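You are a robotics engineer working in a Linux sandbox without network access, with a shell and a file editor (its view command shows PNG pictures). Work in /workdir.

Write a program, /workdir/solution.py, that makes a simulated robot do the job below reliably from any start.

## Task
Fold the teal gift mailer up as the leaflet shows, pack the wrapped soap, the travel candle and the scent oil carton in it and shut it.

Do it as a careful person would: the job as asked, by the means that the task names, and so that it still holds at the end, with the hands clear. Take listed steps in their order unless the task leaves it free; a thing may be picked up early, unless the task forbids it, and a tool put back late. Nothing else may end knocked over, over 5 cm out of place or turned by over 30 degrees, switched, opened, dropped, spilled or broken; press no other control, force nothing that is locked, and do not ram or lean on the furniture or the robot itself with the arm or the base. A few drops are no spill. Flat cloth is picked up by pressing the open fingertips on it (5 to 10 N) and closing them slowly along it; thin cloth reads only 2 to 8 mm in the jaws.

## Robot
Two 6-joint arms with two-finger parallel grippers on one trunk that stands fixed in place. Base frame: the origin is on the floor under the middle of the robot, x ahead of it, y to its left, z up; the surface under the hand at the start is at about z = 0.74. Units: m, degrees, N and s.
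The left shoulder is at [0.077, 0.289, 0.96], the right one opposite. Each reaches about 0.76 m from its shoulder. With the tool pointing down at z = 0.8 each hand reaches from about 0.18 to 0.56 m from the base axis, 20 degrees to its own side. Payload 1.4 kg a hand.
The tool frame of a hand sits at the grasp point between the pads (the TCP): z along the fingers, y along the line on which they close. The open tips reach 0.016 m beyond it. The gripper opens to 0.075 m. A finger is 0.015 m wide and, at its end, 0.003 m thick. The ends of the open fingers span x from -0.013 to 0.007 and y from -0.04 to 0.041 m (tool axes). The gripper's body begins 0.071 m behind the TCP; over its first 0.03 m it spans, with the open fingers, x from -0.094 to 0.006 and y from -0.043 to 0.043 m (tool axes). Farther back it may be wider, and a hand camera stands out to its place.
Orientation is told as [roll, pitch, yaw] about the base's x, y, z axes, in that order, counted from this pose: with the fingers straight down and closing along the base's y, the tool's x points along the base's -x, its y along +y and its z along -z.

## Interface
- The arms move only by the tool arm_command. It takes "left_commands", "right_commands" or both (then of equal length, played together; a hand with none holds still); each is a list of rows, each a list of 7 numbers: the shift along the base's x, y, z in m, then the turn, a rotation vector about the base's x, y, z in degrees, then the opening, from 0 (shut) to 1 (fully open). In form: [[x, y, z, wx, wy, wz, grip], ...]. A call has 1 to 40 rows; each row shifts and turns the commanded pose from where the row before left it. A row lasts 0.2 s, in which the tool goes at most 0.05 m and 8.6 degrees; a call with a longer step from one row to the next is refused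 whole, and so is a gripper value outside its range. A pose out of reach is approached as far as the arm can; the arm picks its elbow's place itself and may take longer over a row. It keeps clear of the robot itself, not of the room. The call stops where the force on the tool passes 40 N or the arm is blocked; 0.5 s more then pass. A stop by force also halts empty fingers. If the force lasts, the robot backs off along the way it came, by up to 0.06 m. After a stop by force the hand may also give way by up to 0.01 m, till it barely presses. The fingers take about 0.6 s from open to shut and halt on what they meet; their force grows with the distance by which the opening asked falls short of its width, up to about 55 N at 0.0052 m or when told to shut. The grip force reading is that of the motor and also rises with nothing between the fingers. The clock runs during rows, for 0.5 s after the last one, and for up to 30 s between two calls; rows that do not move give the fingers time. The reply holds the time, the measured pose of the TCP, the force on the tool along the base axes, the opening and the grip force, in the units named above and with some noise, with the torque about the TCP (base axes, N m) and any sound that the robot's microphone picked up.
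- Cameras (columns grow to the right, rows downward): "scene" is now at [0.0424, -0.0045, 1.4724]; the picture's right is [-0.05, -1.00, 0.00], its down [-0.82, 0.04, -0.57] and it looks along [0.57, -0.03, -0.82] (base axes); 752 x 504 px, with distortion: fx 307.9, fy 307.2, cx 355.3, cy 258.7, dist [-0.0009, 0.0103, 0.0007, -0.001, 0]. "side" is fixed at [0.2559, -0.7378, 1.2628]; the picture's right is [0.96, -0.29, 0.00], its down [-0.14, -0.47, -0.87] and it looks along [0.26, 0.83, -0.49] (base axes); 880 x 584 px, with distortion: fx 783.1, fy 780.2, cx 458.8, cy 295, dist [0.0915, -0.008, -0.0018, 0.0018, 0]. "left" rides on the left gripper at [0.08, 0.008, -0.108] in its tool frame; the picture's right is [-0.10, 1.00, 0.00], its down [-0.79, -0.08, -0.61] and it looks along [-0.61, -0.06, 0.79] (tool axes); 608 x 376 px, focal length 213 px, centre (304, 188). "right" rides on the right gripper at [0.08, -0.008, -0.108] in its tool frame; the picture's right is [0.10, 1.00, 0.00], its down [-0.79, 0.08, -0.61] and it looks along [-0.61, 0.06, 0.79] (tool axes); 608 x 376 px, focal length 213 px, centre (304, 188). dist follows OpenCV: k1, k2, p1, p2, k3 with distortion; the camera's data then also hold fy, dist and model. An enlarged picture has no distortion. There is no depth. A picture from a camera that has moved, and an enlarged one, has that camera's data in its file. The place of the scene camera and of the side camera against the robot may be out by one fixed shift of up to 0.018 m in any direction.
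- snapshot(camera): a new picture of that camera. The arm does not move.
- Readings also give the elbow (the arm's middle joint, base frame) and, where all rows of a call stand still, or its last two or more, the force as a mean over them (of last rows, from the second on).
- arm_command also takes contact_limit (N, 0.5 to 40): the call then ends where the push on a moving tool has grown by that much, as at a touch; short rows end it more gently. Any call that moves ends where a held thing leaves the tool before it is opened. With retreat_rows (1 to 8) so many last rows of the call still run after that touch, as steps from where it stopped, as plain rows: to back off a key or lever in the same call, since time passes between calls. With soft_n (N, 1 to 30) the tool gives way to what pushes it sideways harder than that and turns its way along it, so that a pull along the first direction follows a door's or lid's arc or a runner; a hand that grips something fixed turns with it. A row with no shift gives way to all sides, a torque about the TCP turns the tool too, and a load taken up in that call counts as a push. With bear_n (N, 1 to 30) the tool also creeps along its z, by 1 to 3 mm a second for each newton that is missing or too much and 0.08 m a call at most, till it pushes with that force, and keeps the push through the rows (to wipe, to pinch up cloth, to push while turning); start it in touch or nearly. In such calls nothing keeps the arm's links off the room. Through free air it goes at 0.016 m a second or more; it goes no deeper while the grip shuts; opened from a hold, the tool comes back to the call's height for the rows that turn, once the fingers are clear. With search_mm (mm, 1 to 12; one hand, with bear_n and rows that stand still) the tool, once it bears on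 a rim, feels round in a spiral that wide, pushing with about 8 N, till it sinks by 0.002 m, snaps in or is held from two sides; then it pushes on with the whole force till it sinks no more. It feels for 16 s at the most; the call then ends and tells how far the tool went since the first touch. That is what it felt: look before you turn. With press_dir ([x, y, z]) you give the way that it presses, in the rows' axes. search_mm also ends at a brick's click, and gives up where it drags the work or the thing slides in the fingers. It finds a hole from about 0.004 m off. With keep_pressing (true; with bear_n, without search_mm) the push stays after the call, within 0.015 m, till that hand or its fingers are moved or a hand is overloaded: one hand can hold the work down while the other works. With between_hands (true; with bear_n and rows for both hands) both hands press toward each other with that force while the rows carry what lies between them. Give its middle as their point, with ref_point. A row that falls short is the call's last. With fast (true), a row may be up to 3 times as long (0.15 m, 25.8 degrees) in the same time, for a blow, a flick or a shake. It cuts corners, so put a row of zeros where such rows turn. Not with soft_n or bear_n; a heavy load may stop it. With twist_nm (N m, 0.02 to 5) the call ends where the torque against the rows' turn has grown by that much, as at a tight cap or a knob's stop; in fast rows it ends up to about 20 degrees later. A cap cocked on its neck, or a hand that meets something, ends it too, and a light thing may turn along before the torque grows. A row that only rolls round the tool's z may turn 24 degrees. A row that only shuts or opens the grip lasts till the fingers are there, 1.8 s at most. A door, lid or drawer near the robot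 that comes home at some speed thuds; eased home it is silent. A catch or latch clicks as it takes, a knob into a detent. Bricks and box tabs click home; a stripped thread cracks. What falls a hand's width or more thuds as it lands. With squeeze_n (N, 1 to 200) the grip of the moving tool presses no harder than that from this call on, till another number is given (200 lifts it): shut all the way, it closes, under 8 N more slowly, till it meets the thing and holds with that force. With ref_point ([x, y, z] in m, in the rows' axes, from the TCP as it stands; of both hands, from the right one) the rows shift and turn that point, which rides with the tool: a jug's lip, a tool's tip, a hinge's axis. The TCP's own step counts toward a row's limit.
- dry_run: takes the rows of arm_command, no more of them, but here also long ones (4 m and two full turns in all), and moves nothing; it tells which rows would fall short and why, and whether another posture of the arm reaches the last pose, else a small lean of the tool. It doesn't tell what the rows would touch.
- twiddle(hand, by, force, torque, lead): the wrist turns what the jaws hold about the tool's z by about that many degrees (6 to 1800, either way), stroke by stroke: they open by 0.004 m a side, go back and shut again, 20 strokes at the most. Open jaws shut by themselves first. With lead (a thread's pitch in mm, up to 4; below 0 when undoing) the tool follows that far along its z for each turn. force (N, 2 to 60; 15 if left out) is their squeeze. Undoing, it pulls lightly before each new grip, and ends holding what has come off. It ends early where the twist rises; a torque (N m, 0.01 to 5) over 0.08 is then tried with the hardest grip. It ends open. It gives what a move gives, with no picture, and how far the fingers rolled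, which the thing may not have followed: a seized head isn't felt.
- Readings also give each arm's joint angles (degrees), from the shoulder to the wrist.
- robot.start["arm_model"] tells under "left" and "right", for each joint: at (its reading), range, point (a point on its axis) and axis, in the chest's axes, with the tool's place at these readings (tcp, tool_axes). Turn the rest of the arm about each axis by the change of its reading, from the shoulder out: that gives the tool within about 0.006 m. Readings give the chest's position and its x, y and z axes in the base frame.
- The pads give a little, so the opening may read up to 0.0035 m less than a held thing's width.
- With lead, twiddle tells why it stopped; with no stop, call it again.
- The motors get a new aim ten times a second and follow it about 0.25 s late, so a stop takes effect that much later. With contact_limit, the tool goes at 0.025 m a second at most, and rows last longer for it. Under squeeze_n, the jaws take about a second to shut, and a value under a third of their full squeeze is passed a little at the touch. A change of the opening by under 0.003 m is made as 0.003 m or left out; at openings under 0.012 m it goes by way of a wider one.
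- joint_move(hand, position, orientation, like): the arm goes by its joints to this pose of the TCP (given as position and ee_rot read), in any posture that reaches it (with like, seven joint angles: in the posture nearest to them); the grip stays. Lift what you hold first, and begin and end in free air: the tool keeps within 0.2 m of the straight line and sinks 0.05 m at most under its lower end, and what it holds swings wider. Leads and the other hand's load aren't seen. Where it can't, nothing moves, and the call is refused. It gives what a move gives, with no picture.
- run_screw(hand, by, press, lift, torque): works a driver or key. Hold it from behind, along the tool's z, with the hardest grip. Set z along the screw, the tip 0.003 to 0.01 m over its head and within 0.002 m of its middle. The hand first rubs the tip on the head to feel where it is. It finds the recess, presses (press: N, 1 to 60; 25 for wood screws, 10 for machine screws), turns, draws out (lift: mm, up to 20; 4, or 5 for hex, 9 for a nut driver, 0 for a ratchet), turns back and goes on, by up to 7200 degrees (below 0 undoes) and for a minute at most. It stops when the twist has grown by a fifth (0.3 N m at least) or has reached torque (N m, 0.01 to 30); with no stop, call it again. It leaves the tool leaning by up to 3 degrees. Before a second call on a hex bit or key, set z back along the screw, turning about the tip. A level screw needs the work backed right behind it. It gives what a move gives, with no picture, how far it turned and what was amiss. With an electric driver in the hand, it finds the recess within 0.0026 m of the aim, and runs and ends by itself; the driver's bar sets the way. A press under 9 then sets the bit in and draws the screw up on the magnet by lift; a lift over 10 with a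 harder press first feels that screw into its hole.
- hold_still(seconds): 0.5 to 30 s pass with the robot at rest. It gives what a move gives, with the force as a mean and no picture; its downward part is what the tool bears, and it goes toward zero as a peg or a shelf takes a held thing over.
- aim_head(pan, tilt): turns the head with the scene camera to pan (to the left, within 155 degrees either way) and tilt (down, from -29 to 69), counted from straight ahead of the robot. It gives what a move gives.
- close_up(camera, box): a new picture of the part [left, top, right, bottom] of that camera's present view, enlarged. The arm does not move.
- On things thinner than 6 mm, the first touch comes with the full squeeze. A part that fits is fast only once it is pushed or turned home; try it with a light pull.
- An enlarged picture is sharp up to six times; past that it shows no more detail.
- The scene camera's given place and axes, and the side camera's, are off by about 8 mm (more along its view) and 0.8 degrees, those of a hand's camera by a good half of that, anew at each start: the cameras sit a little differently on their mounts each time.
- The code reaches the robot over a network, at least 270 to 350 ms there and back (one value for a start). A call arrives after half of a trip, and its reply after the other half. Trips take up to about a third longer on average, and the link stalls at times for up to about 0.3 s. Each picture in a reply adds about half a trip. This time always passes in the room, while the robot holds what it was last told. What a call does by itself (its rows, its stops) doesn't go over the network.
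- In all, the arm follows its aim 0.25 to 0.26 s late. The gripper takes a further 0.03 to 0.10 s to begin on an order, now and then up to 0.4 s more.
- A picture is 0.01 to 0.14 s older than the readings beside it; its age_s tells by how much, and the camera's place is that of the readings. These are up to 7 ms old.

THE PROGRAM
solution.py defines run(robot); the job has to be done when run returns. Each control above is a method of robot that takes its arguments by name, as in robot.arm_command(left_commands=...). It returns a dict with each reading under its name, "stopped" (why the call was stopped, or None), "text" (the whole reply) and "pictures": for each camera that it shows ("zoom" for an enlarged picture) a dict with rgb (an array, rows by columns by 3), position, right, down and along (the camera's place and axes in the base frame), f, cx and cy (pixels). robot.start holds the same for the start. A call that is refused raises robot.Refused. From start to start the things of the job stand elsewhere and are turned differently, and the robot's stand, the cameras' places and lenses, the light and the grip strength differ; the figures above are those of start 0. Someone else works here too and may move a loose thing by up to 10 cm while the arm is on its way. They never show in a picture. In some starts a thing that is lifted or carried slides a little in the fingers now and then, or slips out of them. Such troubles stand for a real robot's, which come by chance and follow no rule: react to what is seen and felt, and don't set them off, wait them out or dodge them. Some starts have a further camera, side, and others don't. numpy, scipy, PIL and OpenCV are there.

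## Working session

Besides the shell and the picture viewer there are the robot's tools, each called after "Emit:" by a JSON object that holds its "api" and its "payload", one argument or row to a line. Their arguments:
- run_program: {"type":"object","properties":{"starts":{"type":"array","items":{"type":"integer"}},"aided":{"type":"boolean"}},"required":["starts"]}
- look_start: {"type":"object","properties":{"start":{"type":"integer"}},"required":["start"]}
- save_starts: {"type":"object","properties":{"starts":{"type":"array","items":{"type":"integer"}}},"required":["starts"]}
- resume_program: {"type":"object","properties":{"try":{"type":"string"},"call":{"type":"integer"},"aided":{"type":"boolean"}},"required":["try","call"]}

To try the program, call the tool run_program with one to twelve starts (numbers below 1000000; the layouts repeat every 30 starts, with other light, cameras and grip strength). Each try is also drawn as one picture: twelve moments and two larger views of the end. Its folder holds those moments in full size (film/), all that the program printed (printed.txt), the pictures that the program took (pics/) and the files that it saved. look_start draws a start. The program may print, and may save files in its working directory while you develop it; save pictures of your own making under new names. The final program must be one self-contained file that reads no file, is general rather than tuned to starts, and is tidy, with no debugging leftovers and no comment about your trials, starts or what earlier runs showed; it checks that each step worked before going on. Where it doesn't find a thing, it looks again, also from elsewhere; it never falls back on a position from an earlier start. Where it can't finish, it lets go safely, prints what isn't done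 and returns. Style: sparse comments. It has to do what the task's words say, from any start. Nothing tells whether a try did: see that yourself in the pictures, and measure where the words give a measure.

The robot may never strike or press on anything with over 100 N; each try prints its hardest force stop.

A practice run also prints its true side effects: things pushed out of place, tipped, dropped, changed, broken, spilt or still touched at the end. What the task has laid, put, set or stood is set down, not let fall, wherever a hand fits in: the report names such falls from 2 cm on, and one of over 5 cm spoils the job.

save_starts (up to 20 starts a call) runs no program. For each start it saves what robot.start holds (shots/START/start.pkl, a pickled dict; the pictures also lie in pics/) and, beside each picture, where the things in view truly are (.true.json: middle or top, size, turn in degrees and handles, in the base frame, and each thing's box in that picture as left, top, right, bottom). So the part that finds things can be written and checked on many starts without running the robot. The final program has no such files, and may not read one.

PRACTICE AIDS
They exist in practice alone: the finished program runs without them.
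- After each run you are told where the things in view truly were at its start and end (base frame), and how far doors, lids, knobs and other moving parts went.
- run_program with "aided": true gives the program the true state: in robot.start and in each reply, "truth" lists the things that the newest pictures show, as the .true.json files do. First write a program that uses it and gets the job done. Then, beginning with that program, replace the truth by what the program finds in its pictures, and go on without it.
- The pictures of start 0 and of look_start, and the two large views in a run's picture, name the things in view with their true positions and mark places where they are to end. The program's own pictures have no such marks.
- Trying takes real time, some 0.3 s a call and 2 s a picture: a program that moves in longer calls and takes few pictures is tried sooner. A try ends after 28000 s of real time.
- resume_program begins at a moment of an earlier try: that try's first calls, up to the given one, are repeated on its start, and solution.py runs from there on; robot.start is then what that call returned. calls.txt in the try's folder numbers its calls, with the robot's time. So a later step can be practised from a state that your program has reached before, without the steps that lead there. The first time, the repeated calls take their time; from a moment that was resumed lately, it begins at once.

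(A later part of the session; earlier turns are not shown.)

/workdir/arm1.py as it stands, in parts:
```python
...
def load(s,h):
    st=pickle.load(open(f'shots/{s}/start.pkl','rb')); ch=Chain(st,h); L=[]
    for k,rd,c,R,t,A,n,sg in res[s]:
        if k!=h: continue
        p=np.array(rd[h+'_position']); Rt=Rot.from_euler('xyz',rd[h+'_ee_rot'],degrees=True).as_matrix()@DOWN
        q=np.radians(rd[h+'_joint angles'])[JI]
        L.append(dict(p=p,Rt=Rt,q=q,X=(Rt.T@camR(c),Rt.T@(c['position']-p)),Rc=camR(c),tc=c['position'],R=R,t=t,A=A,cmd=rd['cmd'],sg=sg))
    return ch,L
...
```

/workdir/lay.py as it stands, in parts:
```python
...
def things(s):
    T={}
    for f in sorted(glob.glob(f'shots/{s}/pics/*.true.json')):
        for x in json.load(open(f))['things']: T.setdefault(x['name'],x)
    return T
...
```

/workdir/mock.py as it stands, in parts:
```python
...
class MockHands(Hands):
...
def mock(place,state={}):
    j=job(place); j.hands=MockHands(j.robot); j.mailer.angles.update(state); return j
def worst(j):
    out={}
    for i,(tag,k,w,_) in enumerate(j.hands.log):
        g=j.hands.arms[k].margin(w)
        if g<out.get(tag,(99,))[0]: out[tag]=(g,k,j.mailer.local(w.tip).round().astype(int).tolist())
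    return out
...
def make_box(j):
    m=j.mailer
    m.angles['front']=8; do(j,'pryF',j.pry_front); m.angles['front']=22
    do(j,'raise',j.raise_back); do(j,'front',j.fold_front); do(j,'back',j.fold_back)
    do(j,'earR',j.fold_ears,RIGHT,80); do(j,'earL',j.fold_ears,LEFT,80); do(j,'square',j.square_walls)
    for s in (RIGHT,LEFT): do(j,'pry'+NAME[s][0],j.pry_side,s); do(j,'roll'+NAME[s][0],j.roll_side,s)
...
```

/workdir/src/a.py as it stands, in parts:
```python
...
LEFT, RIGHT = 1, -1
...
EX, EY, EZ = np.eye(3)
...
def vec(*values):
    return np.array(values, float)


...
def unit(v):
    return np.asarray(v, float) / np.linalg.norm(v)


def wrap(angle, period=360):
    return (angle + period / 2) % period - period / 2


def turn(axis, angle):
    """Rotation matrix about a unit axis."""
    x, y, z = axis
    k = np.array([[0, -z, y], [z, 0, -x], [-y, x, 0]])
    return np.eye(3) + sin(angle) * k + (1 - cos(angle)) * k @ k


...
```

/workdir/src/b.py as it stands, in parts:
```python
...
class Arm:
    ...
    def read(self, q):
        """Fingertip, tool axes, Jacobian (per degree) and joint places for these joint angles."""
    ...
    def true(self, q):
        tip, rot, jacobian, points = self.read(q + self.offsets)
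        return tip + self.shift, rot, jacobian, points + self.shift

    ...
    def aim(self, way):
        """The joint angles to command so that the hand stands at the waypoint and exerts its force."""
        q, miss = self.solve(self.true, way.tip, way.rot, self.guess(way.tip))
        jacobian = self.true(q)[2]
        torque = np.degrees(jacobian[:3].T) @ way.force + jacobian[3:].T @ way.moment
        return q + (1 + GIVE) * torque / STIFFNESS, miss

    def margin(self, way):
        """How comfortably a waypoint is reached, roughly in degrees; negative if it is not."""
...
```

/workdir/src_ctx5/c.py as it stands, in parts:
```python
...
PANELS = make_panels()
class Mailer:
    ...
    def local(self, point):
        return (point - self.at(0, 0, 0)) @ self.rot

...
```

```bash
cd /workdir; cat src/i.py src/j.py src/dev.py mock.py off.py
```

```text
# ---------------------------------------------------------------- packing

BOARD = 9.0


class Good:
    """One of the goods: its size, the grip it can take, its place in the box, and where it is now."""

    def __init__(self, name, size, squeeze, slot):
        self.name, self.size, self.squeeze, self.slot = name, vec(*size), squeeze, slot
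        self.round = size[0] == size[1]
        self.foot, self.heading = None, 0.0

    def grasp(self, foot, heading, lean, tilt=0.0):
        """Jaws round the good, leaning back along its length and tilted across it."""
        rot = turn(EZ, heading) @ turn(EX, tilt) @ posture(lean)
        low = 4 + jut(rot, -EZ) + abs(rot[2, 1]) * self.size[1] / 2
        return Way(foot + turn(EZ, heading) @ vec(3, 0, low), rot)


class Packer(Builder):
    def setting_down(self, good, mailer):
        """The ways in which a good can be set in its place."""
        foot, heading = mailer.at(-3, good.slot, CARD), mailer.place[2]
        if good.round:
            return [good.grasp(foot, heading + 90 + swing, 22, tilt) for swing, tilt in ((0, 0), (-10, -6))]
        return [good.grasp(foot, heading, lean, 8 if good.slot > 30 else tilt)
                for lean, tilt in ((30, 0), (35, 6))]

    def taking(self, good):
        """The best grasp where the good lies, with its margin of reach."""
        arm = self.hands.arms[RIGHT]
        out = good.foot - arm.points[0]
        if good.round:
            options = [(np.degrees(np.arctan2(out[1], out[0])) + swing, lean, 0)
                       for lean in (22, 29) for swing in (0, 30, -30, 60, -60)]
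        else:
            options = [(wrap(good.heading, 180) + flip, lean, tilt) for tilt in (0, 5, -5, 9, -9)
                       for lean in (30, 35) for flip in (0, 180)]

        def ways(option):
            way = good.grasp(good.foot, *option)
            return [way, way.but(50 * EZ)]

        best = ways(self.easiest(RIGHT, options, ways))
        return best[0], min(map(arm.margin, best))

    def pull_nearer(self, good):
        """Draw a good that is too far off to be grasped toward the robot, by its far top edge."""
        arm = self.hands.arms[RIGHT]
        out = good.foot - arm.points[0]
        heading = np.degrees(np.arctan2(out[1], out[0]))
        if not good.round:
            heading += wrap(good.heading + 90 - heading, 180)
        along = turn(EZ, heading) @ EX
        distance = np.clip(np.hypot(*out[:2]) - 490, 30, 180)

        def ways(lean):
            rot = turn(EZ, heading) @ posture(lean)
            hook = Way(good.foot + (good.size[1] / 2 + 20) * along + (good.size[2] - 5) * EZ, rot, 0.5 * good.size[0])
            return [hook.but(22 * EZ - 8 * along), hook, hook.but(-(distance + 8) * along)]

        above, hook, end = ways(self.easiest(RIGHT, (30, 36, 42, 47), ways))
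        self.travel(RIGHT, above, height=60)
        self.hands.move({RIGHT: [hook, hook, end, end.but(8 * along), end.but(8 * along + 50 * EZ)]}, step=10)

    def pack(self, good):
        m, hands = self.mailer, self.hands
        way, margin = self.taking(good)
        if margin < 2:
            return self.pull_nearer(good)
        width = good.size[1]
        way.gap = min(FULL_GAP, width + 30)
        self.travel(RIGHT, way.but(50 * EZ), height=90)
        hands.move({RIGHT: way}, step=12, rest=1)
        tr(self, 'around', RIGHT)  # dev
        hands.move({RIGHT: way.but(gap=0)}, squeeze_n=good.squeeze, rest=8)
        say('  gripped', hands.gap(RIGHT), hands.state['right_finger_force'], way.tip - hands.tip(RIGHT))  # dev
        if abs(hands.gap(RIGHT) - width + 1) > 5:
            raise Halted(f'the {good.name} is not in the jaws')
        hands.carrying = True
        goal = self.easiest(RIGHT, self.setting_down(good, m), lambda w: [w, w.but(68 * EZ)])
        inward = m.way(0, -0.1 * good.slot, 0)
        beside = goal.but(m.way(-25, -175 - good.slot, 42))
        hands.move({RIGHT: [way.but(36 * EZ, gap=0), beside, beside.but(26 * EZ), goal.but(68 * EZ + inward)]},
                   step=22, rest=2)
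        hands.trim(RIGHT)
        if abs(hands.gap(RIGHT) - width + 1) > 5:
            raise Halted(f'the {good.name} has slipped')
        hands.move({RIGHT: [goal.but(32 * EZ + inward), goal.but(28 * EZ), goal.but(force=-1.5 * EZ)]}, step=8, rest=2)
        tr(self, f'set {hands.gap(RIGHT):.1f} {m.local(goal.tip)}', RIGHT)  # dev
        hands.carrying = False
        hands.move({RIGHT: goal.but(gap=width + 6)}, rest=3)
        hands.move({RIGHT: [goal.but(shift, gap=width + 6) for shift in (25 * EZ, m.way(-15, 0, 80))]},
                   step=15, squeeze_n=200)


# ---------------------------------------------------------------- shutting

# How the hand stands (swing toward the robot, rise over the table) at each angle of a wing.
WING_STROKE = [(0, 8, 30), (60, 20, 32), (90, 25, 35), (120, 40, 38), (160, 60, 40)]
# The angles of lid and tuck flap on their way into the box.
TUCKING = [(4, 60), (10, 82), (20, 98), (34, 106), (48, 110), (60, 110), (68, 108), (76, 102)]


class Closer(Packer):
    def at_wing(self, side, angle, rest, extra=0.0, clear=0.0):
        name, (angles, *leans) = ('wing', side), np.array(WING_STROKE).T
        rot = self.mailer.rot @ slant(side, *(np.interp(angle, angles, lean) for lean in leans))
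        push = moment(name, angle, rest) / 38
        shape = self.mailer.folded({name: angle, 'lid': self.mailer.angles['lid'] + 3 * push * cos(angle)})
        return behind(shape, name, (160, 120 * side), rot, push + extra, 0, clear)

    def fold_wing(self, side, peak=160):
        m = self.mailer
        self.grip_wall(-side, 12)
        self.confirm()
        rest = m.angles['wing', side]
        start, after = self.at_wing(side, rest - 8, rest, clear=10), max(rest, rest_after(peak))
        self.travel(side, start.but(-60 * start.rot[:, 2]), height=130)
        self.hands.move({side: start}, step=20)
        self.sweep(side, lambda a, extra: self.at_wing(side, a, rest, extra),
                   np.linspace(rest, peak, int((peak - rest) / 28) + 2), most=1.5)
        tr(self, 'peak', side, -side, fresh=True)  # dev
        ways = [self.at_wing(side, after + k * (peak - after), after, 0, clear)
                for k, clear in ((0.7, 0), (0.4, 2), (0.1, 6), (-0.15, 10))]
        self.hands.move({side: ways + [ways[-1].but(m.way(-20, 70 * side, 30))]}, step=20)
        self.let_go_wall(-side)
        m.angles['wing', side] = after

    def on_tuck(self, side, angle, aside, reach=12.0, push=0.0):
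        """Jaws astride the tuck flap, come from its free edge."""
        m = self.mailer
        axes, shift = m.folded({'tuck': angle}).frames()['tuck']
        rot = axes @ turn(EY, 90) @ posture(0, side * aside, -90 * side)
        return Way(axes @ vec(212.3 + reach, 25 * side, CARD / 2) + shift, rot, 0,
                   m.way(push / 104, 0, 0), m.way(0, -push, 0))

    def fold_tuck(self, peak=72):
        m, hands, rest = self.mailer, self.hands, self.mailer.angles['tuck']

        def ways(side, aside):
            return [self.on_tuck(side, rest, aside, 65), self.on_tuck(side, peak, aside, 12, 160)]

        side, aside = max(((s, a) for s in SIDES for a in (35, 45)),
                          key=lambda option: min(map(hands.arms[option[0]].margin, ways(*option))))
        self.grip_wall(-side, 12)
        self.confirm()
        self.travel(side, self.on_tuck(side, rest, aside, 65).but(gap=30), height=240)
        hands.move({side: self.on_tuck(side, rest, aside).but(gap=30)}, step=15)
        hands.move({side: self.on_tuck(side, rest, aside).but(gap=6)}, rest=3)
        tr(self, f'astride {hands.gap(side):.1f}', side, fresh=True)  # dev
        for a in np.linspace(rest, peak, 5)[1:]:  # dev
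            hands.move({side: self.on_tuck(side, a, aside, 12, moment('tuck', a, rest)).but(gap=6)}, step=12)  # dev
            tr(self, f'tuck {a:.0f}', side, fresh=True)  # dev
        after = rest_after(peak)
        hands.move({side: [self.on_tuck(side, a, aside, 12, moment('tuck', a, after)).but(gap=6)
                           for a in np.linspace(peak, after, 4)]}, step=12)
        hands.move({side: [self.on_tuck(side, after, aside, reach).but(gap=30) for reach in (12, 12, 75)]}, step=15)
        self.let_go_wall(-side)
        m.angles['tuck'] = after

    def over_corner(self, side, lid, tuck, rest, aside):
        """One fingertip on the tuck flap and the other on the lid."""
        m = self.mailer
        shape, rot = m.folded({'lid': lid, 'tuck': tuck}), m.rot @ posture(8, side * aside, -90 * side)
        reach = np.interp(lid, (20, 60, 76), (38, 28, 18))
        front = behind(shape, 'tuck', (212.3 + reach, 20 * side), rot, moment('tuck', tuck, rest) / reach)
        across, (axes, shift) = rot[:, 1] * np.sign(rot[:, 1] @ m.way(1, 0, 0)), shape.frames()['lid']
        gap = min(FULL_GAP, ((front.tip - shift) @ axes[:, 2] + jut(rot, axes[:, 2])) / -(across @ axes[:, 2]))
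        lever = (axes @ vec(108.7, 0, 0) + shift - front.tip)
        lacking = moment('lid', lid, 0) + np.cross(lever, front.force) @ m.way(0, -1, 0)
        return front.but(across * gap / 2, gap=gap,
                         force=front.force + np.interp(lid, (20, 45), (0, 1)) * lacking / 45 * axes[:, 2])

    def tuck_in(self):
        m, hands, rest = self.mailer, self.hands, self.mailer.angles['tuck']
        side, aside = max(((s, a) for s in SIDES for a in (30, 42)), key=lambda option: min(
            hands.arms[option[0]].margin(self.over_corner(option[0], *step, rest, option[1]))
            for step in (TUCKING[0], TUCKING[-1])))
        start = self.over_corner(side, m.angles['lid'], rest, rest, aside).but(force=0 * EZ)
        self.travel(side, start.but(12 * EZ), height=240)
        extra = np.zeros(3)
        for step in TUCKING:
            way = self.over_corner(side, *step, rest, aside)
            for _ in range(3):
                hands.move({side: way.but(force=way.force + extra)}, step=8)
                lag = way.tip - hands.tip(side)
                extra = np.clip(extra + 0.15 * lag, -4, 4)
                tr(self, f'{step} gap {way.gap:.0f} lag {lag @ m.rot} extra {extra @ m.rot}', side, fresh=True)  # dev
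                if np.linalg.norm(lag) < 5:
                    break

    def press_lid(self):
        pass


class Job(Closer):
    pass
# ======== dev harness
import pickle, os, glob, time
np.set_printoptions(suppress=True, precision=1, linewidth=220)
def say(*a): print(*[round(float(x),1) if isinstance(x,(float,np.floating)) else x for x in a])
class Counted:
    def __init__(s,robot,n=0): s._r=robot; s.start=robot.start; s.Refused=robot.Refused; s.n=n; s.truth={t['name']:t for t in robot.start.get('truth',[])}; s.clock=0; s.last={}
    def __getattr__(s,k):
        f=getattr(s._r,k)
        def g(**kw):
            s.n+=1; r=f(**kw); s.clock=r.get('clock',s.clock); s.last=r
            s.truth.update({t['name']:t for t in r.get('truth',[])})
            odd=[f'{a}: {v}'[:200] for a,v in r.items() if a not in ('stopped','text','clock','chest position','chest axes','head pan, tilt','truth','pictures') and not a.startswith(('left_','right_')) and 'joints allow' not in a and 'stops so far' not in a and not a.startswith('stopped')]
            pass
            if (odd or r.get('stopped')) and k not in('dry_run','snapshot','close_up'): print('  !',s.n,k,r.get('stopped'),odd)
            return r
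        return g
def plain(o): return {k:v for k,v in vars(o).items() if k not in('robot','hands','arms','scene','mailer','rgb','teal','card')}
def ck(j,name):
    st={k:v for k,v in j.hands.state.items() if k!='pictures'}
    pickle.dump(dict(n=j.robot.n,job=plain(j),hands={**plain(j.hands),'state':st,'goals':{s:vars(w) for s,w in j.hands.goals.items()}},arms={s:plain(a) for s,a in j.hands.arms.items()},scene=plain(j.scene),mailer=plain(j.mailer),truth=j.robot.truth),open(f'ck_{name}.pkl','wb'))
    print(f'== ck {name} call {j.robot.n} t={j.robot.clock}')
def new(cls,d): o=cls.__new__(cls); vars(o).update(d); return o
def resume(robot,cls,tr,name):
    d=pickle.load(open(f'/workdir/runs/{tr}/ck_{name}.pkl','rb')); r=Counted(robot,d['n']); r.truth={**d['truth'],**r.truth}
    j=new(cls,d['job']); j.robot=r; j.hands=new(Hands,d['hands']); j.hands.robot=r; vars(j.hands).setdefault('goals',{}); j.hands.arms={s:new(Arm,a) for s,a in d['arms'].items()}
    j.hands.goals={s:new(Way,w) for s,w in j.hands.goals.items()}
    vars(j).setdefault('tabs',{1:0,-1:0}); j.scene=new(View,d['scene']); j.mailer=new(Mailer,d['mailer']); return j
TN={'front':'front wall','back':'back wall','lid':'lid','tuck':'tuck flap'}
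for _s in SIDES:
    for _a,_b in (('front ear','front ear'),('back ear','back ear'),('outer','outer wall'),('top','wall top'),('inner','inner wall'),('wing','lid wing')): TN[_a,_s]=NAME[_s]+' '+_b
def short(n): return n if isinstance(n,str) else NAME[n[1]][0].upper()+''.join(w[:2] for w in n[0].split())
def true_angles(j): return {k:j.robot.truth['teal gift mailer '+v]['now'] for k,v in TN.items() if 'teal gift mailer '+v in j.robot.truth}
def true_place(j):
    m=j.robot.truth['teal gift mailer']; return vec(1e3*m['centre'][0],1e3*m['centre'][1],m['yaw']+90)
def fmt(a): return ' '.join(f'{short(k)}={v:.0f}' for k,v in a.items() if abs(v)>1.6)
from scipy.spatial import cKDTree
def hand_cloud(gap):
    P=[]
    for s in np.r_[0:30:3,30:82:5]:
        x0=np.interp(s,[0,47,70],[-8,-48,-94]); y1=np.interp(s,[0,26,69],[2.2,7,24.5])
        for x in np.linspace(x0,6.5,max(3,int((6.5-x0)/5))):
            for y in (0,y1): P+=[(x,gap/2+y,16-s),(x,-gap/2-y,16-s)]
    for s in (81,98,115):
        for x in np.linspace(-97,7,12):
            for y in np.linspace(-43,43,10): P.append((x,y,16-s))
    for s in range(115,270,12):
        for a in range(0,360,20): P.append((-44+(30 if s<210 else 42)*cos(a),(30 if s<210 else 42)*sin(a),16-s))
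    for k in np.linspace(0,1,8): P+=[(7+70*k,y,16-112-25*k) for y in(-10,10)]
    for x in (72,92,112):
        for y in(-24,0,24):
            for s in(120,140,160): P.append((x,y,16-s))
    return np.array(P)-TIP
def cloud(w): return hand_cloud(w.gap)@w.rot.T+w.tip
def hand_gap(a,b): return cKDTree(cloud(a)).query(cloud(b))[0].min()
def panel_gaps(w,m,below=8,smin=0):
    C=cloud(w); C=C[-(C-w.tip)@w.rot[:,2]>=smin]; out={}
    for n,(R,t) in m.frames().items():
        p=PANELS[n]; L=(C-t)@R; d=np.hypot(np.maximum((L[:,:2]@p.normals.T-p.limits).max(1),0),np.maximum(abs(L[:,2]-CARD/2)-CARD/2,0))
        if d.min()<below: out[short(n)]=(round(float(d.min()),1),int(-(C[d.argmin()]-w.tip)@w.rot[:,2]))
    return out
def now(j,s): return Way(*j.hands.pose(s),j.hands.gap(s))
VERBOSE=[1]; SHOWN={}
def news(j):
    a=true_angles(j); out={k:v for k,v in a.items() if abs(v-SHOWN.get(k,0))>0.8}; SHOWN.update(out)
    return ' '.join(f'{short(k)}={v:.0f}' for k,v in out.items())
def tr(j,tag,*sides,fresh=False):
    if not VERBOSE[0]: return
    m=j.mailer; h=j.hands; hg=hand_gap(*[Way(*h.told[s],h.gaps[s]) for s in SIDES])
    if fresh and j.robot.truth: j.picture_of(m)
    print(' ',tag,' '.join(f'{NAME[s][0]}:{m.local(h.tip(s)).round()} F{h.force(s)@m.rot}' for s in sides),'|',news(j),'|',true_place(j) if j.robot.truth and fresh else '',f'HANDS {hg:.0f}' if hg<40 else '')
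def trace(j,tag,side,way):
    if VERBOSE[0]>1: tr(j,f'{tag} lag {(way.tip-j.hands.tip(side))@j.mailer.rot}',side,fresh=VERBOSE[0]>2)
def true_good(j,g):
    t=j.robot.truth[g.name]; off=j.offset
    g.foot=vec(1e3*t['centre'][0]+off[0],1e3*t['centre'][1]+off[1],1e3*t['foot_top_z'][0]); g.heading=t['yaw']+off[2]
def dev_look(j):
    view=j.picture_of(j.mailer,45); ta=true_angles(j); seen={t['name'] for t in j.robot.last.get('truth',[])}
    pickle.dump(dict(view={k:v for k,v in plain(view).items()},rgb=view.rgb.astype('uint8'),place=j.mailer.place.copy(),prior=dict(j.mailer.angles),true=ta,fresh=[k for k in ta if 'teal gift mailer '+TN[k] in seen],true_place=true_place(j)),open(f'look_{j.robot.n:03d}.pkl','wb'))
    j.mailer.angles.update(ta)
    fit=fit_edges(j.mailer,view,[16,10,6,4,2],place=(10,10,4))
    say('look',j.robot.n,j.mailer.place,*fit,'|',news(j),'|',j.mailer.place-true_place(j))
def skeleton(j,s,w):
    a=j.hands.arms[s]; q=a.solve(a.true,w.tip,w.rot,a.guess(w.tip))[0]; _,_,J,P=a.true(q); ax=J[3:].T
    seg=[(P[2]+30*EZ,P[3]),(P[3]-25*ax[3],P[3]+25*ax[3]),(P[3],P[4]),(P[4]-40*ax[4],P[4]+25*ax[4]),(P[5],w.tip+w.rot@vec(-42,0,-125))]
    return np.vstack([np.linspace(p,r,10) for p,r in seg])
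def arm_gap(j,wl,wr):
    A,B=skeleton(j,LEFT,wl),skeleton(j,RIGHT,wr); D=np.linalg.norm(A[:,None]-B[None],axis=2)-76; i,k=np.unravel_index(D.argmin(),D.shape)
    x=min(cKDTree(A).query(cloud(wr))[0].min(),cKDTree(B).query(cloud(wl))[0].min())-38
    return f'{D.min():.0f}({i/10:.1f},{k/10:.1f})/{x:.0f}/{hand_gap(wl,wr):.0f}'
def wrist_gaps(j,s,w,m,below=20):
    C=skeleton(j,s,w)[10:40]; out={}
    for n,(R,t) in m.frames().items():
        p=PANELS[n]; L=(C-t)@R; d=np.hypot(np.maximum((L[:,:2]@p.normals.T-p.limits).max(1),0),abs(L[:,2]))-38
        if d.min()<below: out['w'+short(n)]=round(float(d.min()))
    return out
from off import *
class MockHands(Hands):
    def __init__(s,robot): super().__init__(robot); s.log=[]; s.at={k:Way((250,k*440,920),DOWN) for k in SIDES}; s.tag=''; s.g=8.8
    def move(s,paths,step=35,rest=0,**o):
        paths={k:p if isinstance(p,list) else [p] for k,p in paths.items()}
        for i in range(max(map(len,paths.values()))):
            for k,p in paths.items():
                s.at[k]=p[min(i,len(p)-1)]; s.gaps[k]=s.at[k].gap
            for k in paths: s.log.append((s.tag,k,s.at[k],s.at[-k]))
    def pose(s,k): return s.at[k].tip,s.at[k].rot
    def gap(s,k): return s.g
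    def trim(s,k): pass
    def force(s,k): return np.zeros(3)
import off
off.VERBOSE[0]=0; off.say=lambda *a:None; off.dev_look=lambda j:None
def mock(place,state={}):
    j=job(place); j.hands=MockHands(j.robot); j.mailer.angles.update(state); return j
def worst(j):
    out={}
    for i,(tag,k,w,_) in enumerate(j.hands.log):
        g=j.hands.arms[k].margin(w)
        if g<out.get(tag,(99,))[0]: out[tag]=(g,k,j.mailer.local(w.tip).round().astype(int).tolist())
    return out
def do(j,tag,f,*a):
    j.hands.tag=tag; f(*a); j.hands.tag='park'; j.hands.at={k:j.home(k) for k in SIDES}
def make_box(j):
    m=j.mailer
    m.angles['front']=8; do(j,'pryF',j.pry_front); m.angles['front']=22
    do(j,'raise',j.raise_back); do(j,'front',j.fold_front); do(j,'back',j.fold_back)
    do(j,'earR',j.fold_ears,RIGHT,80); do(j,'earL',j.fold_ears,LEFT,80); do(j,'square',j.square_walls)
    for s in (RIGHT,LEFT): do(j,'pry'+NAME[s][0],j.pry_side,s); do(j,'roll'+NAME[s][0],j.roll_side,s)
BOX={'front':88,'back':88,**{(e,s):90 for e in('front ear','back ear','outer') for s in SIDES},**{('top',s):80 for s in SIDES},**{('inner',s):100 for s in SIDES}}
def shut(j):
    for s in SIDES: do(j,'wing'+NAME[s][0],j.fold_wing,s)
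    do(j,'tuck',j.fold_tuck); do(j,'close',j.tuck_in)
import glob
for f in sorted(glob.glob('/workdir/src/?.py'))+['/workdir/src/dev.py']: exec(open(f).read())
class R0: pass
def job(place=(403,180,7),start=0,cls=None):
    r=R0(); r.start=pickle.load(open(f'/workdir/shots/{start}/start.pkl','rb')); r.truth={}
    j=(cls or Job)(r); j.mailer=Mailer(place); return j
def low(w): return round(cloud(w)[-(cloud(w)-w.tip)@w.rot[:,2]>20][:,2].min()-TABLE)
PL=((406,188,8),(430,240,5),(400,280,5),(400,90,5))
def depth(w,m,name,sign=1):
    R,t=m.frames()[name]; p=PANELS[name]; L=(cloud(w)-t)@R; ins=(L[:,:2]@p.normals.T-p.limits).max(1)<0
    z=L[ins,2] if sign>0 else CARD-L[ins,2]
    z=z[z<40]
    return round(float(z.max())) if len(z) else -99
def review(j,side,fn,angles,state,name,places=PL,below=6):
    """fn(m,angle)->(mailer, Way)"""
    for a in angles:
        mg=[]
        for p in places:
            j.mailer=Mailer(p).folded(state); mm,w=fn(j.mailer,a); mg.append(round(j.hands.arms[side].margin(w)))
        g=panel_gaps(w,mm,below,12); g.pop(short(name),None)
        print(f'   {a}: {mg} low {low(w)} in {depth(w,mm,name)}',g)
def search(j,sides,fn,angles,state,backs,asides,rolls,places=PL,top=4,ignore=()):
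    """fn(m,side,angle,rot)->(mailer,name,Way)"""
    for a in angles:
        res=[]
        for b in backs:
            for s in asides:
                for r in rolls:
                    side=sides[0]; m=Mailer(places[0]).folded(state); mm,name,w=fn(m,side,a,m.rot@posture(b,side*s,side*r))
                    g=panel_gaps(w,mm,20,14); [g.pop(short(n),None) for n in (name,*ignore)]
                    cl=min([v[0] for v in g.values()]+[20,low(w)]); d=depth(w,mm,name)
                    if cl<1 or d>14: continue
                    mg=99
                    for side in sides:
                        for p in places:
                            if mg<0: break
                            m=Mailer(p).folded(state); w=fn(m,side,a,m.rot@posture(b,side*s,side*r))[2]; mg=min(mg,j.hands.arms[side].margin(w))
                    res.append((round(min(mg/1.5,cl,16-d)),(b,s,r),round(mg),round(cl),d))
        res.sort(key=lambda t:-t[0]); print(a,res[:top])
```

```bash
cd /workdir; python3 - <<'E'
import re
s=open('mock.py').read()
s=s.replace("class MockHands(Hands):\n","class MockHands(Hands):\n    g=8.8\n").replace("; s.g=8.8","")
open('mock.py','w').write(s)
E
cat > t1.py <<'E'
from mock import *
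import time,sys
for p in [(415,60,5),(415,120,5),(415,180,5),(415,240,5),(385,120,5),(445,120,5),(415,120,-10),(415,120,20)]:
    t=time.time(); j=mock(p); make_box(j); w=worst(j)
    print(p,' '.join(f'{k}:{v[0]:.0f}' for k,v in w.items()), round(time.time()-t,1))
    print('     ',{k:v[1:] for k,v in w.items() if v[0]<3})
E
python3 t1.py; nproc
```

```text
(415, 60, 5) pryF:-1 raise:23 front:10 back:23 earR:23 earL:23 square:23 pryr:11 rollr:16 pryl:8 rolll:20 0.8
      {'pryF': (1, [-72, 50, 22])}
(415, 120, 5) pryF:14 raise:22 front:10 back:22 earR:23 earL:23 square:21 pryr:12 rollr:16 pryl:8 rolll:18 0.8
      {}
(415, 180, 5) pryF:17 raise:20 front:10 back:20 earR:23 earL:23 square:12 pryr:14 rollr:-1 pryl:10 rolll:18 0.8
      {'rollr': (-1, [0, -96, 28])}
(415, 240, 5) pryF:18 raise:16 front:11 back:13 earR:14 earL:14 square:-9 pryr:-13 rollr:-6 pryl:12 rolll:11 1.0
      {'square': (1, [102, 196, 126]), 'pryr': (-1, [-10, -176, 19]), 'rollr': (-1, [0, -94, 26])}
(385, 120, 5) pryF:21 raise:16 front:10 back:22 earR:23 earL:18 square:19 pryr:12 rollr:3 pryl:-5 rolll:4 0.9
      {'pryl': (1, [-10, 182, 3])}
(445, 120, 5) pryF:-4 raise:22 front:19 back:23 earR:23 earL:23 square:22 pryr:23 rollr:21 pryl:7 rolll:23 0.8
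      {'pryF': (1, [-72, 50, 22])}
(415, 120, -10) pryF:-1 raise:20 front:11 back:7 earR:21 earL:13 square:-9 pryr:3 rollr:15 pryl:19 rolll:16 0.9
      {'pryF': (1, [-72, 50, 22]), 'square': (1, [102, 196, 126])}
(415, 120, 20) pryF:21 raise:23 front:14 back:23 earR:-4 earL:-0 square:19 pryr:23 rollr:8 pryl:-11 rolll:6 0.9
      {'earR': (-1, [80, -168, 70]), 'earL': (1, [-75, 169, 70]), 'pryl': (1, [-10, 182, 3])}
2
```

View /workdir/pics/lay.png

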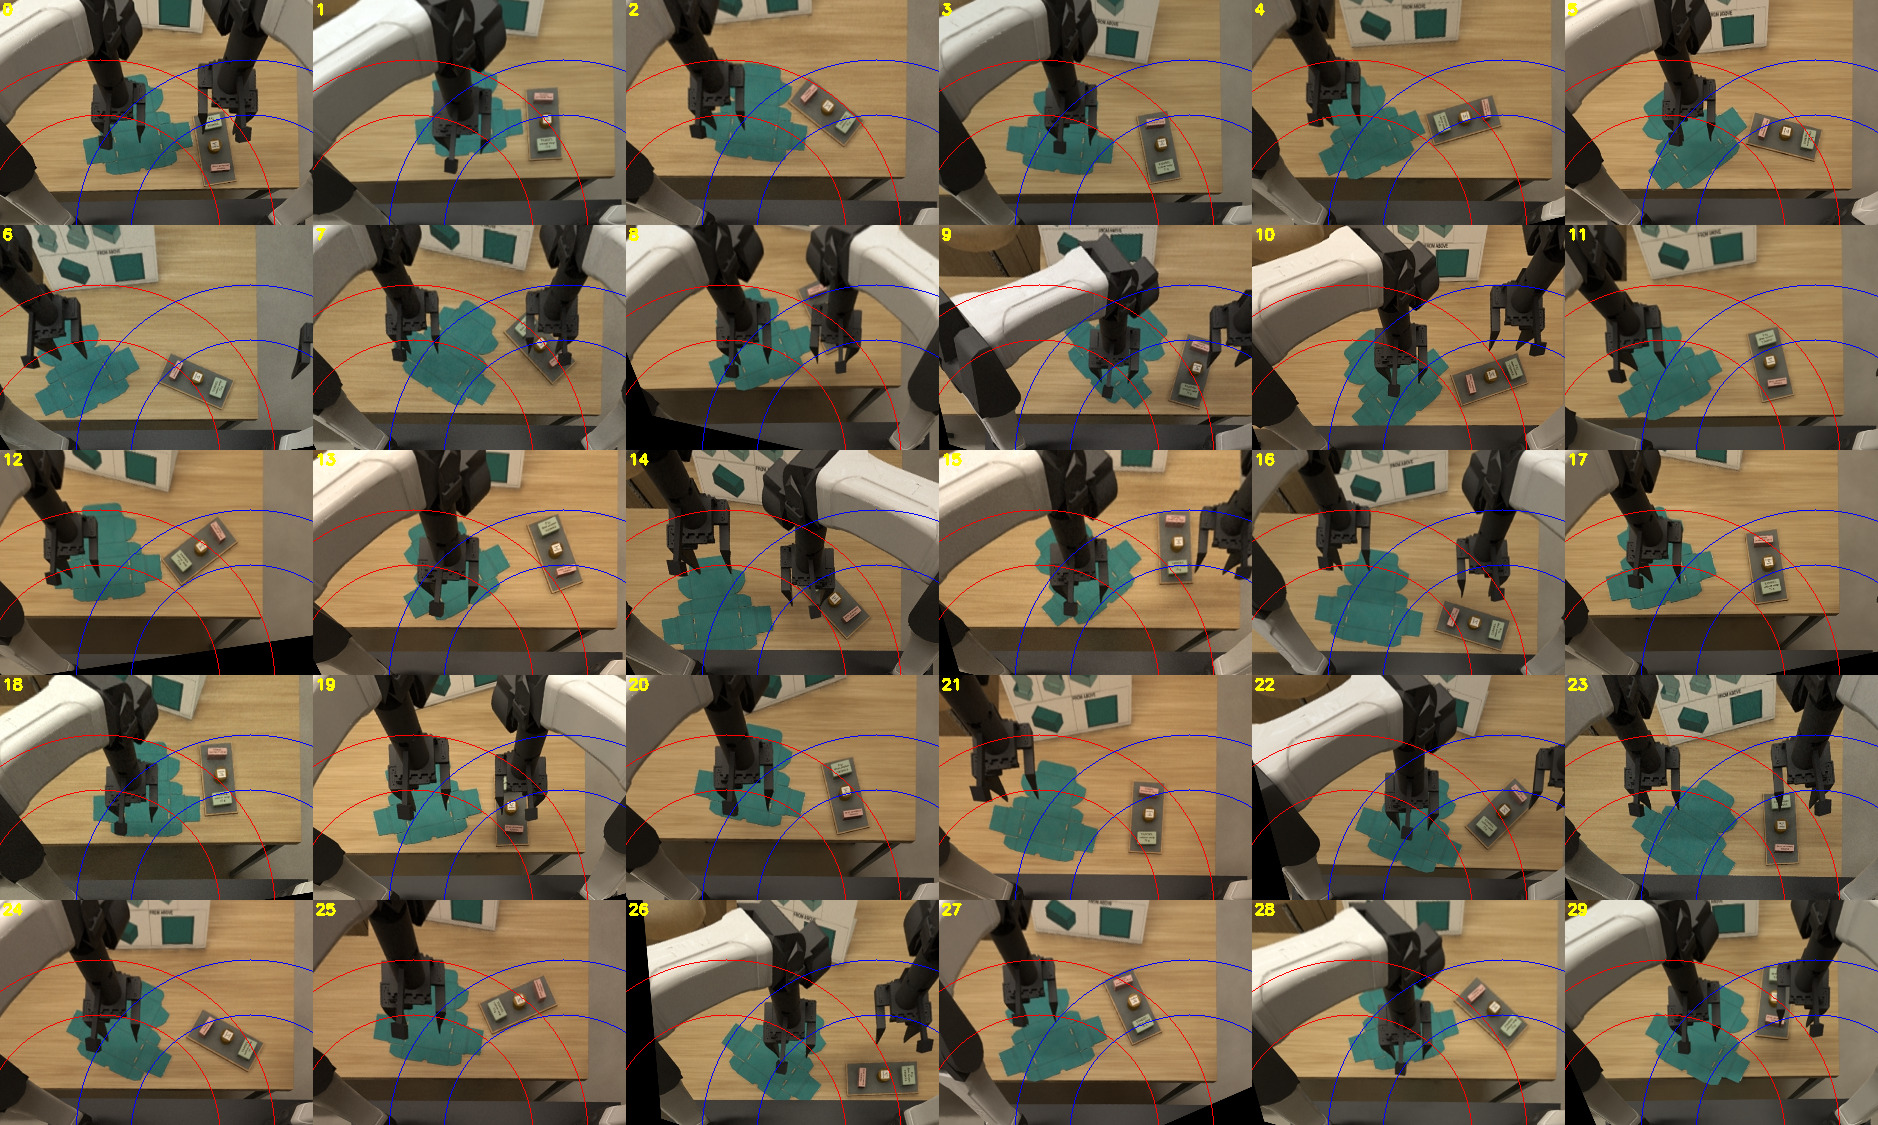

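```bash
cd /workdir; cat lay.py | head -40; python3 - <<'E'
import json
d=json.load(open('/workdir/shots/12/pics/000_scene.true.json'))
for t in (d if isinstance(d,list) else d.get('things',d)):
    if 'mailer ' not in t['name']: print(t)
E
```

```text
import json,glob,pickle,numpy as np,cv2
exec(open('src/a.py').read()); exec(open('src/b.py').read()); exec(open('src/c.py').read()); exec(open('src/d.py').read())
def things(s):
    T={}
    for f in sorted(glob.glob(f'shots/{s}/pics/*.true.json')):
        for x in json.load(open(f))['things']: T.setdefault(x['name'],x)
    return T
def rect(t):
    c=1e3*np.array(t['centre'][:2]); a,b=1e3*np.array(t['size'][:2])/2; R=turn(EZ,t['yaw'])[:2,:2]
    return np.array([c+R@[u*a,v*b] for u,v in((1,1),(1,-1),(-1,-1),(-1,1))])
if __name__=='__main__':
    tiles=[]
    for s in range(30):
        st=pickle.load(open(f'shots/{s}/start.pkl','rb')); p=st['pictures']['scene']; v=View(p)
        cell=4; g=v.from_above(TABLE,(100,-550),(1000,700),cell)
        im=cv2.remap(p['rgb'],g,None,cv2.INTER_LINEAR).copy()
        for sd in SIDES:
            for r in (480,700): cv2.circle(im,(int((sd*300+550)/cell),int((60-100)/cell)),int(r/cell),(255,0,0) if sd>0 else (0,0,255),1)
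        im=np.ascontiguousarray(im[::-1,::-1]); cv2.putText(im,str(s),(2,14),0,0.5,(255,255,0),2); tiles.append(im)
        T=things(s); m=T['teal gift mailer']; G=np.array([T[k]['centre'][:2] for k in ('wrapped soap','travel candle','scent oil carton')])*1e3
        print(s,np.round(1e3*np.array(m['centre'][:2])),round(wrap(m['yaw']+90,180)),G.round().astype(int).tolist())
    cv2.imwrite('pics/lay.png',np.vstack([np.hstack(tiles[i:i+6]) for i in range(0,30,6)])[:,:,::-1])
{'name': 'teal gift mailer', 'centre': [0.502, 0.259, 0.741], 'size': [0.186, 0.108, 0.003], 'yaw': -84.0, 'tilt': 0, 'foot_top_z': [0.74, 0.743], 'box': [241, 310, 323, 351]}
{'name': 'wrapped soap', 'centre': [0.529, -0.028, 0.759], 'size': [0.072, 0.048, 0.021], 'yaw': -139.0, 'tilt': 0, 'foot_top_z': [0.749, 0.77], 'box': [384, 315, 416, 348]}
{'name': 'travel candle', 'centre': [0.581, -0.102, 0.761], 'size': [0.05, 0.05, 0.024], 'yaw': -142.0, 'tilt': 0, 'foot_top_z': [0.749, 0.773], 'box': [419, 307, 440, 327]}
{'name': 'scent oil carton', 'centre': [0.639, -0.164, 0.761], 'size': [0.07, 0.024, 0.024], 'yaw': -147.0, 'tilt': 0, 'foot_top_z': [0.749, 0.773], 'box': [442, 289, 466, 316]}
```

```bash
cd /workdir; cat > t2.py <<'E'
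from mock import *
import pickle,sys
from multiprocessing import Pool
def f(p):
    j=mock(p); make_box(j); return p,worst(j)
P=[(x,y,h) for x in (390,410,430,450,470) for y in (80,130,180,220,260,300) for h in (-5,2,9,16,23)]
R=dict(Pool(2).map(f,P)); pickle.dump(R,open('grid.pkl','wb'))
for y in (80,130,180,220,260,300):
    print('y',y)
    for x in (390,410,430,450,470):
        print('  x',x,' | '.join(' '.join(f'{k}{v[0]:.0f}' for k,v in sorted(R[x,y,h].items(),key=lambda t:t[1][0])[:3]).ljust(28) for h in (-5,2,9,16,23)))
E
OMP_NUM_THREADS=1 python3 t2.py
```

```text
y 80
  x 390 pryr-2 rolll7 front11        | pryl1 rollr8 pryr8           | pryl-10 rollr2 rolll5        | pryl-19 earL-4 rollr-2       | pryl-26 earL-19 rolll-13    
  x 410 pryF-2 pryr7 front13         | pryl10 pryF11 front16        | pryl-0 rollr11 front13       | pryl-9 earL6 rollr8          | pryl-17 earL-9 earR-6       
  x 430 pryF-7 pryr16 pryl16         | pryF-4 pryr13 front19        | pryF-1 pryl9 front16         | earR-9 pryl-0 pryF13         | earR-14 pryl-7 earL1        
  x 450 pryF-23 back9 pryr12         | pryF-13 pryl14 pryr22        | pryF-8 earR15 pryl18         | earR-6 pryF-3 pryl9          | earR-13 pryl2 earL11        
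  x 470 pryF-25 back-2 earL0         | pryF-18 raise23 front23      | pryF-15 earR-3 pryl12        | pryF-21 earR-9 back2         | earR-17 pryF-6 back-4       
y 130
  x 390 pryr-1 rolll8 front9         | pryl2 rolll9 pryr9           | pryl-9 rollr2 rolll4         | pryl-18 earL-4 rollr-2       | pryl-26 earL-19 rolll-13    
  x 410 pryr8 front9 square11        | pryr6 pryl11 front14         | pryl0 rollr11 front13        | pryl-9 earR4 earL6           | pryl-17 earL-9 earR-7       
  x 430 pryF-2 pryr5 square7         | pryF-1 front14 pryr14        | pryl10 pryF13 front16        | earR-6 pryl0 front15         | earR-11 pryl-7 earL1        
  x 450 pryF-8 square-5 rollr-5      | pryF-6 rollr9 pryl14         | pryF-3 earR9 rollr16         | earR-7 pryF-0 front7         | earR-15 pryl2 front8        
  x 470 pryF-15 square-4 back-3      | pryF-22 rollr-0 back12       | pryF-12 earR-5 rollr4        | earR-10 pryF-6 rollr11       | earR-18 back-3 pryF-2       
y 180
  x 390 square-6 rollr-2 pryr0       | rollr-0 pryl3 square4        | pryl-7 rolll3 rollr4         | pryl-17 earL-4 rollr-2       | pryl-25 earL-19 rolll-13    
  x 410 square-14 rollr-9 front9     | rollr-2 square7 pryr7        | rollr-1 pryl2 front9         | earR-9 pryl-8 rollr3         | pryl-16 earL-9 earR-9       
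  x 430 square-9 rollr-6 back-4      | rollr-1 front9 square10      | rollr8 front10 pryl11        | earR-5 rollr-2 front-1       | earR-13 pryl-6 rollr-5      
  x 450 raise-11 square-9 pryF-4     | rollr-3 pryF-3 square1       | rollr-15 earR-9 pryF-1       | earR-9 rollr7 front9         | earR-16 back-4 pryl3        
  x 470 raise-15 pryF-11 square-9    | pryF-9 square-5 back-1       | pryF-7 earR-5 pryr9          | earR-12 pryF-4 rollr-1       | earR-20 front-13 rolll-6    
y 220
  x 390 square-14 rollr-6 pryr-4     | pryr-6 square-5 rollr-5      | pryl-6 rollr-2 square1       | pryl-15 earR-8 earL-4        | pryl-23 earL-19 rolll-13    
  x 410 square-15 raise-8 back-6     | square-11 pryr-4 rollr-2     | rollr0 pryl3 square6         | pryl-6 earR-4 rollr-1        | pryl-14 earR-11 earL-9      
  x 430 square-15 raise-12 pryr-8    | rollr-7 square-5 pryr-2      | rollr-1 pryr-1 earR-0        | earR-7 pryr1 front1          | earR-15 back-11 pryl-5      
  x 450 square-14 rollr-8 raise-8    | rollr-8 square-7 earL-4      | earR-10 pryr-5 rollr-3       | earR-15 rollr-13 pryr-1      | earR-18 front-6 back-4      
  x 470 square-13 rolll-11 earL-10   | earR-13 raise-9 back-8       | earR-7 pryF-5 rollr-4        | earR-14 front-9 pryr-8       | earR-22 back-7 pryr-5       
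y 260
  x 390 square-21 raise-19 earL-13   | square-12 rollr-8 pryr-6     | pryr-7 square-6 rollr-5      | pryl-13 earR-4 earL-4        | pryl-21 earL-19 rollr-13    
  x 410 square-19 raise-13 rollr-12  | square-13 rollr-9 rolll-8    | rollr-6 pryr-5 square-3      | earR-7 pryl-5 pryr-4         | front-15 earR-14 pryl-13    
  x 430 square-18 rollr-13 raise-13  | square-13 raise-11 rollr-10  | rollr-15 earR-14 pryr-6      | front-14 earR-13 pryr-5      | earR-17 rollr-13 earL-10    
  x 450 square-17 rollr-14 raise-13  | rollr-15 square-13 pryr-8    | rollr-9 pryr-8 earR-7        | pryr-15 earR-14 rollr-7      | earR-20 rolll-9 pryr-6      
  x 470 back-16 square-16 rollr-16   | rollr-13 square-12 earR-10   | rollr-12 earL-10 square-10   | earR-16 rollr-12 pryr-9      | earR-24 rollr-14 back-9     
y 300
  x 390 square-22 raise-19 rollr-16  | raise-18 square-18 rollr-15  | rollr-14 square-11 pryr-9    | pryl-12 rollr-9 pryr-9       | pryl-20 earL-19 back-14     
  x 410 square-21 raise-19 rollr-18  | square-17 rollr-16 raise-12  | rollr-13 earR-12 square-11   | rollr-14 rolll-14 earR-13    | earR-16 rollr-13 pryl-11    
  x 430 square-21 rollr-20 back-19   | rollr-17 square-16 raise-15  | rollr-14 earR-13 pryr-12     | earR-13 rollr-12 pryr-11     | earR-19 rollr-10 front-7    
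  x 450 rollr-21 square-19 raise-17  | rollr-18 earR-16 square-15   | rollr-15 pryr-14 raise-13    | earR-16 rollr-13 raise-10    | earR-23 rollr-13 square-12  
  x 470 rollr-22 square-18 back-17   | rollr-19 earR-15 pryr-14     | rollr-17 earR-13 raise-13    | earR-19 rollr-14 rolll-13    | earR-26 rolll-13 rollr-13   
```

```bash
cd /workdir; cat > t3.py <<'E'
from lay import *
def board(s):
    T=things(s); G=np.array([T[k]['centre'][:2] for k in ('wrapped soap','travel candle','scent oil carton')])*1e3
    c=(G[0]+G[2])/2; d=unit(G[2]-G[0]); n=vec(-d[1],d[0])
    return np.array([c+u*140*d+v*65*n for u,v in((1,1),(1,-1),(-1,-1),(-1,1))],'float32')
OUT=np.vstack([p.marks[:,:2] for p in PANELS.values()])[::3]
def clear(B,p):
    P=OUT@turn(EZ,p[2])[:2,:2].T+p[:2]
    return min(-cv2.pointPolygonTest(B,(float(a),float(b)),True) for a,b in P)
if __name__=='__main__':
  for s in range(30):
    B=board(s); m=things(s)['teal gift mailer']
    print(s,np.round(1e3*np.array(m['centre'][:2])),round(wrap(m['yaw']+90,180)),[next(y for y in range(0,400,10) if clear(B,vec(x,y,h))>12 and clear(B,vec(x,y+40,h))>12) for x,h in ((380,5),(400,5),(415,5),(430,9),(450,9))])
E
python3 t3.py
```

```text
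0 [413. 130.] 9 [130, 130, 130, 130, 140]
1 [485.  69.] 4 [70, 70, 70, 70, 70]
2 [455. 201.] -7 [190, 190, 190, 210, 240]
3 [424. 196.] -8 [100, 100, 110, 110, 110]
4 [416. 211.] 24 [200, 210, 210, 220, 220]
5 [387. 163.] 37 [200, 200, 200, 200, 190]
6 [383. 332.] 27 [280, 280, 280, 260, 260]
7 [413. 170.] -33 [70, 80, 100, 120, 140]
8 [454. 151.] 19 [110, 120, 130, 140, 150]
9 [437.  34.] -47 [0, 0, 0, 0, 0]
10 [322.  96.] 40 [120, 120, 120, 60, 60]
11 [363. 286.] 26 [180, 180, 190, 190, 190]
12 [502. 259.] 6 [190, 200, 220, 240, 250]
13 [455. 121.] 29 [0, 0, 0, 10, 10]
14 [284. 310.] 8 [230, 230, 230, 230, 240]
15 [451.  75.] 39 [30, 40, 40, 40, 40]
16 [330. 225.] -8 [170, 170, 160, 110, 100]
17 [478. 293.] 13 [160, 170, 170, 170, 170]
18 [465. 105.] -1 [100, 100, 100, 100, 110]
19 [440. 225.] 12 [180, 190, 190, 190, 190]
20 [504. 196.] -12 [100, 100, 110, 110, 120]
21 [366. 277.] -13 [170, 170, 170, 170, 170]
22 [344.  70.] -20 [80, 80, 80, 60, 40]
23 [307. 221.] -32 [130, 140, 140, 140, 140]
24 [406. 238.] -26 [190, 200, 200, 200, 200]
25 [447. 223.] -9 [190, 210, 210, 220, 230]
26 [334. 128.] -36 [10, 0, 0, 0, 0]
27 [414. 242.] 21 [160, 170, 180, 190, 200]
28 [442.  96.] 16 [40, 40, 30, 50, 70]
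29 [396. 158.] -29 [150, 150, 150, 160, 160]
```

```bash
cd /workdir; cat > t4.py <<'E'
from mock import *
j=mock((400,260,16)); a=j.hands.arms[RIGHT]; print(a.range, a.zero)
for e in (20,30,40,60,90,120,150):
    q=vec(0,30,e,40,90,0); p=a.read(q)[3]; print(e,np.degrees(np.arccos(unit(p[2]-p[1])@unit(p[3]-p[2]))))
for p in [(400,260,16),(410,220,12),(420,180,9)]:
  j=mock(p); make_box(j); print(p); last=None
  for tag,k,w,_ in j.hands.log:
    g=j.hands.arms[k].margin(w)
    if g<2 and (last is None or last[0]!=tag or np.linalg.norm(last[1]-w.tip)>25):
        last=(tag,w.tip); print('  ',tag,k,round(g),j.mailer.local(w.tip).round(),j.hands.arms[k].aim(w)[0].round(),np.linalg.norm(w.force).round())
E
python3 t4.py
```

```text
[[-148.  173.]
 [ -88.  118.]
 [   2.  175.]
 [ -88.   88.]
 [   2.  178.]
 [-118.  118.]] [30.9 15.8 81.3 83.2 89.8 30.7]
20 6.26210456818116
30 16.262095872645578
40 26.262093779592277
60 46.26209227364898
90 76.2620914390466
120 106.26209101622824
150 136.2620907072495
(400, 260, 16)
   front -1 -3 [ 20. -35.  90.] [46. 77. 25. 40. 61. 33.] 0.0
   front -1 1 [ 20. -35.  65.] [46. 77. 30. 35. 61. 33.] 0.0
   back -1 0 [ -15. -122.   90.] [38. 73. 29. 60. 53. 28.] 0.0
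   earR -1 -5 [  80. -168.   70.] [31. 90.  2. 62. 51. 19.] 0.0
   earR -1 -6 [  80. -123.   15.] [35. 96.  2. 53. 53. 23.] 0.0
   earL 1 1 [-75. 169.  70.] [-44.   9. 137.  38.  51. -91.] 0.0
   pryr -1 -1 [ -10. -176.   19.] [ 55.  91.  27.  70. 117.  31.] 22.0
   rollr -1 -1 [ -0. -95.  27.] [ 61.  88.  29.  65. 124.  28.] 16.0
   pryl 1 -9 [-10. 182.   3.] [-28.  28. 141.   9.  89. -12.] 27.0
   rolll -1 0 [-10. -58.  90.] [54. 77. 15. 62. 93. 34.] 0.0
(410, 220, 12)
   earR -1 -10 [  80. -123.   15.] [31. 88. 19. 44. 53. 23.] 0.0
   pryl 1 -1 [-10. 182.   3.] [-20.  29. 139.  10.  90.  -8.] 27.0
(420, 180, 9)
   rollr -1 -1 [  0. -96.  28.] [ 54. 100.   5.  87. 121.  37.] 16.0
```

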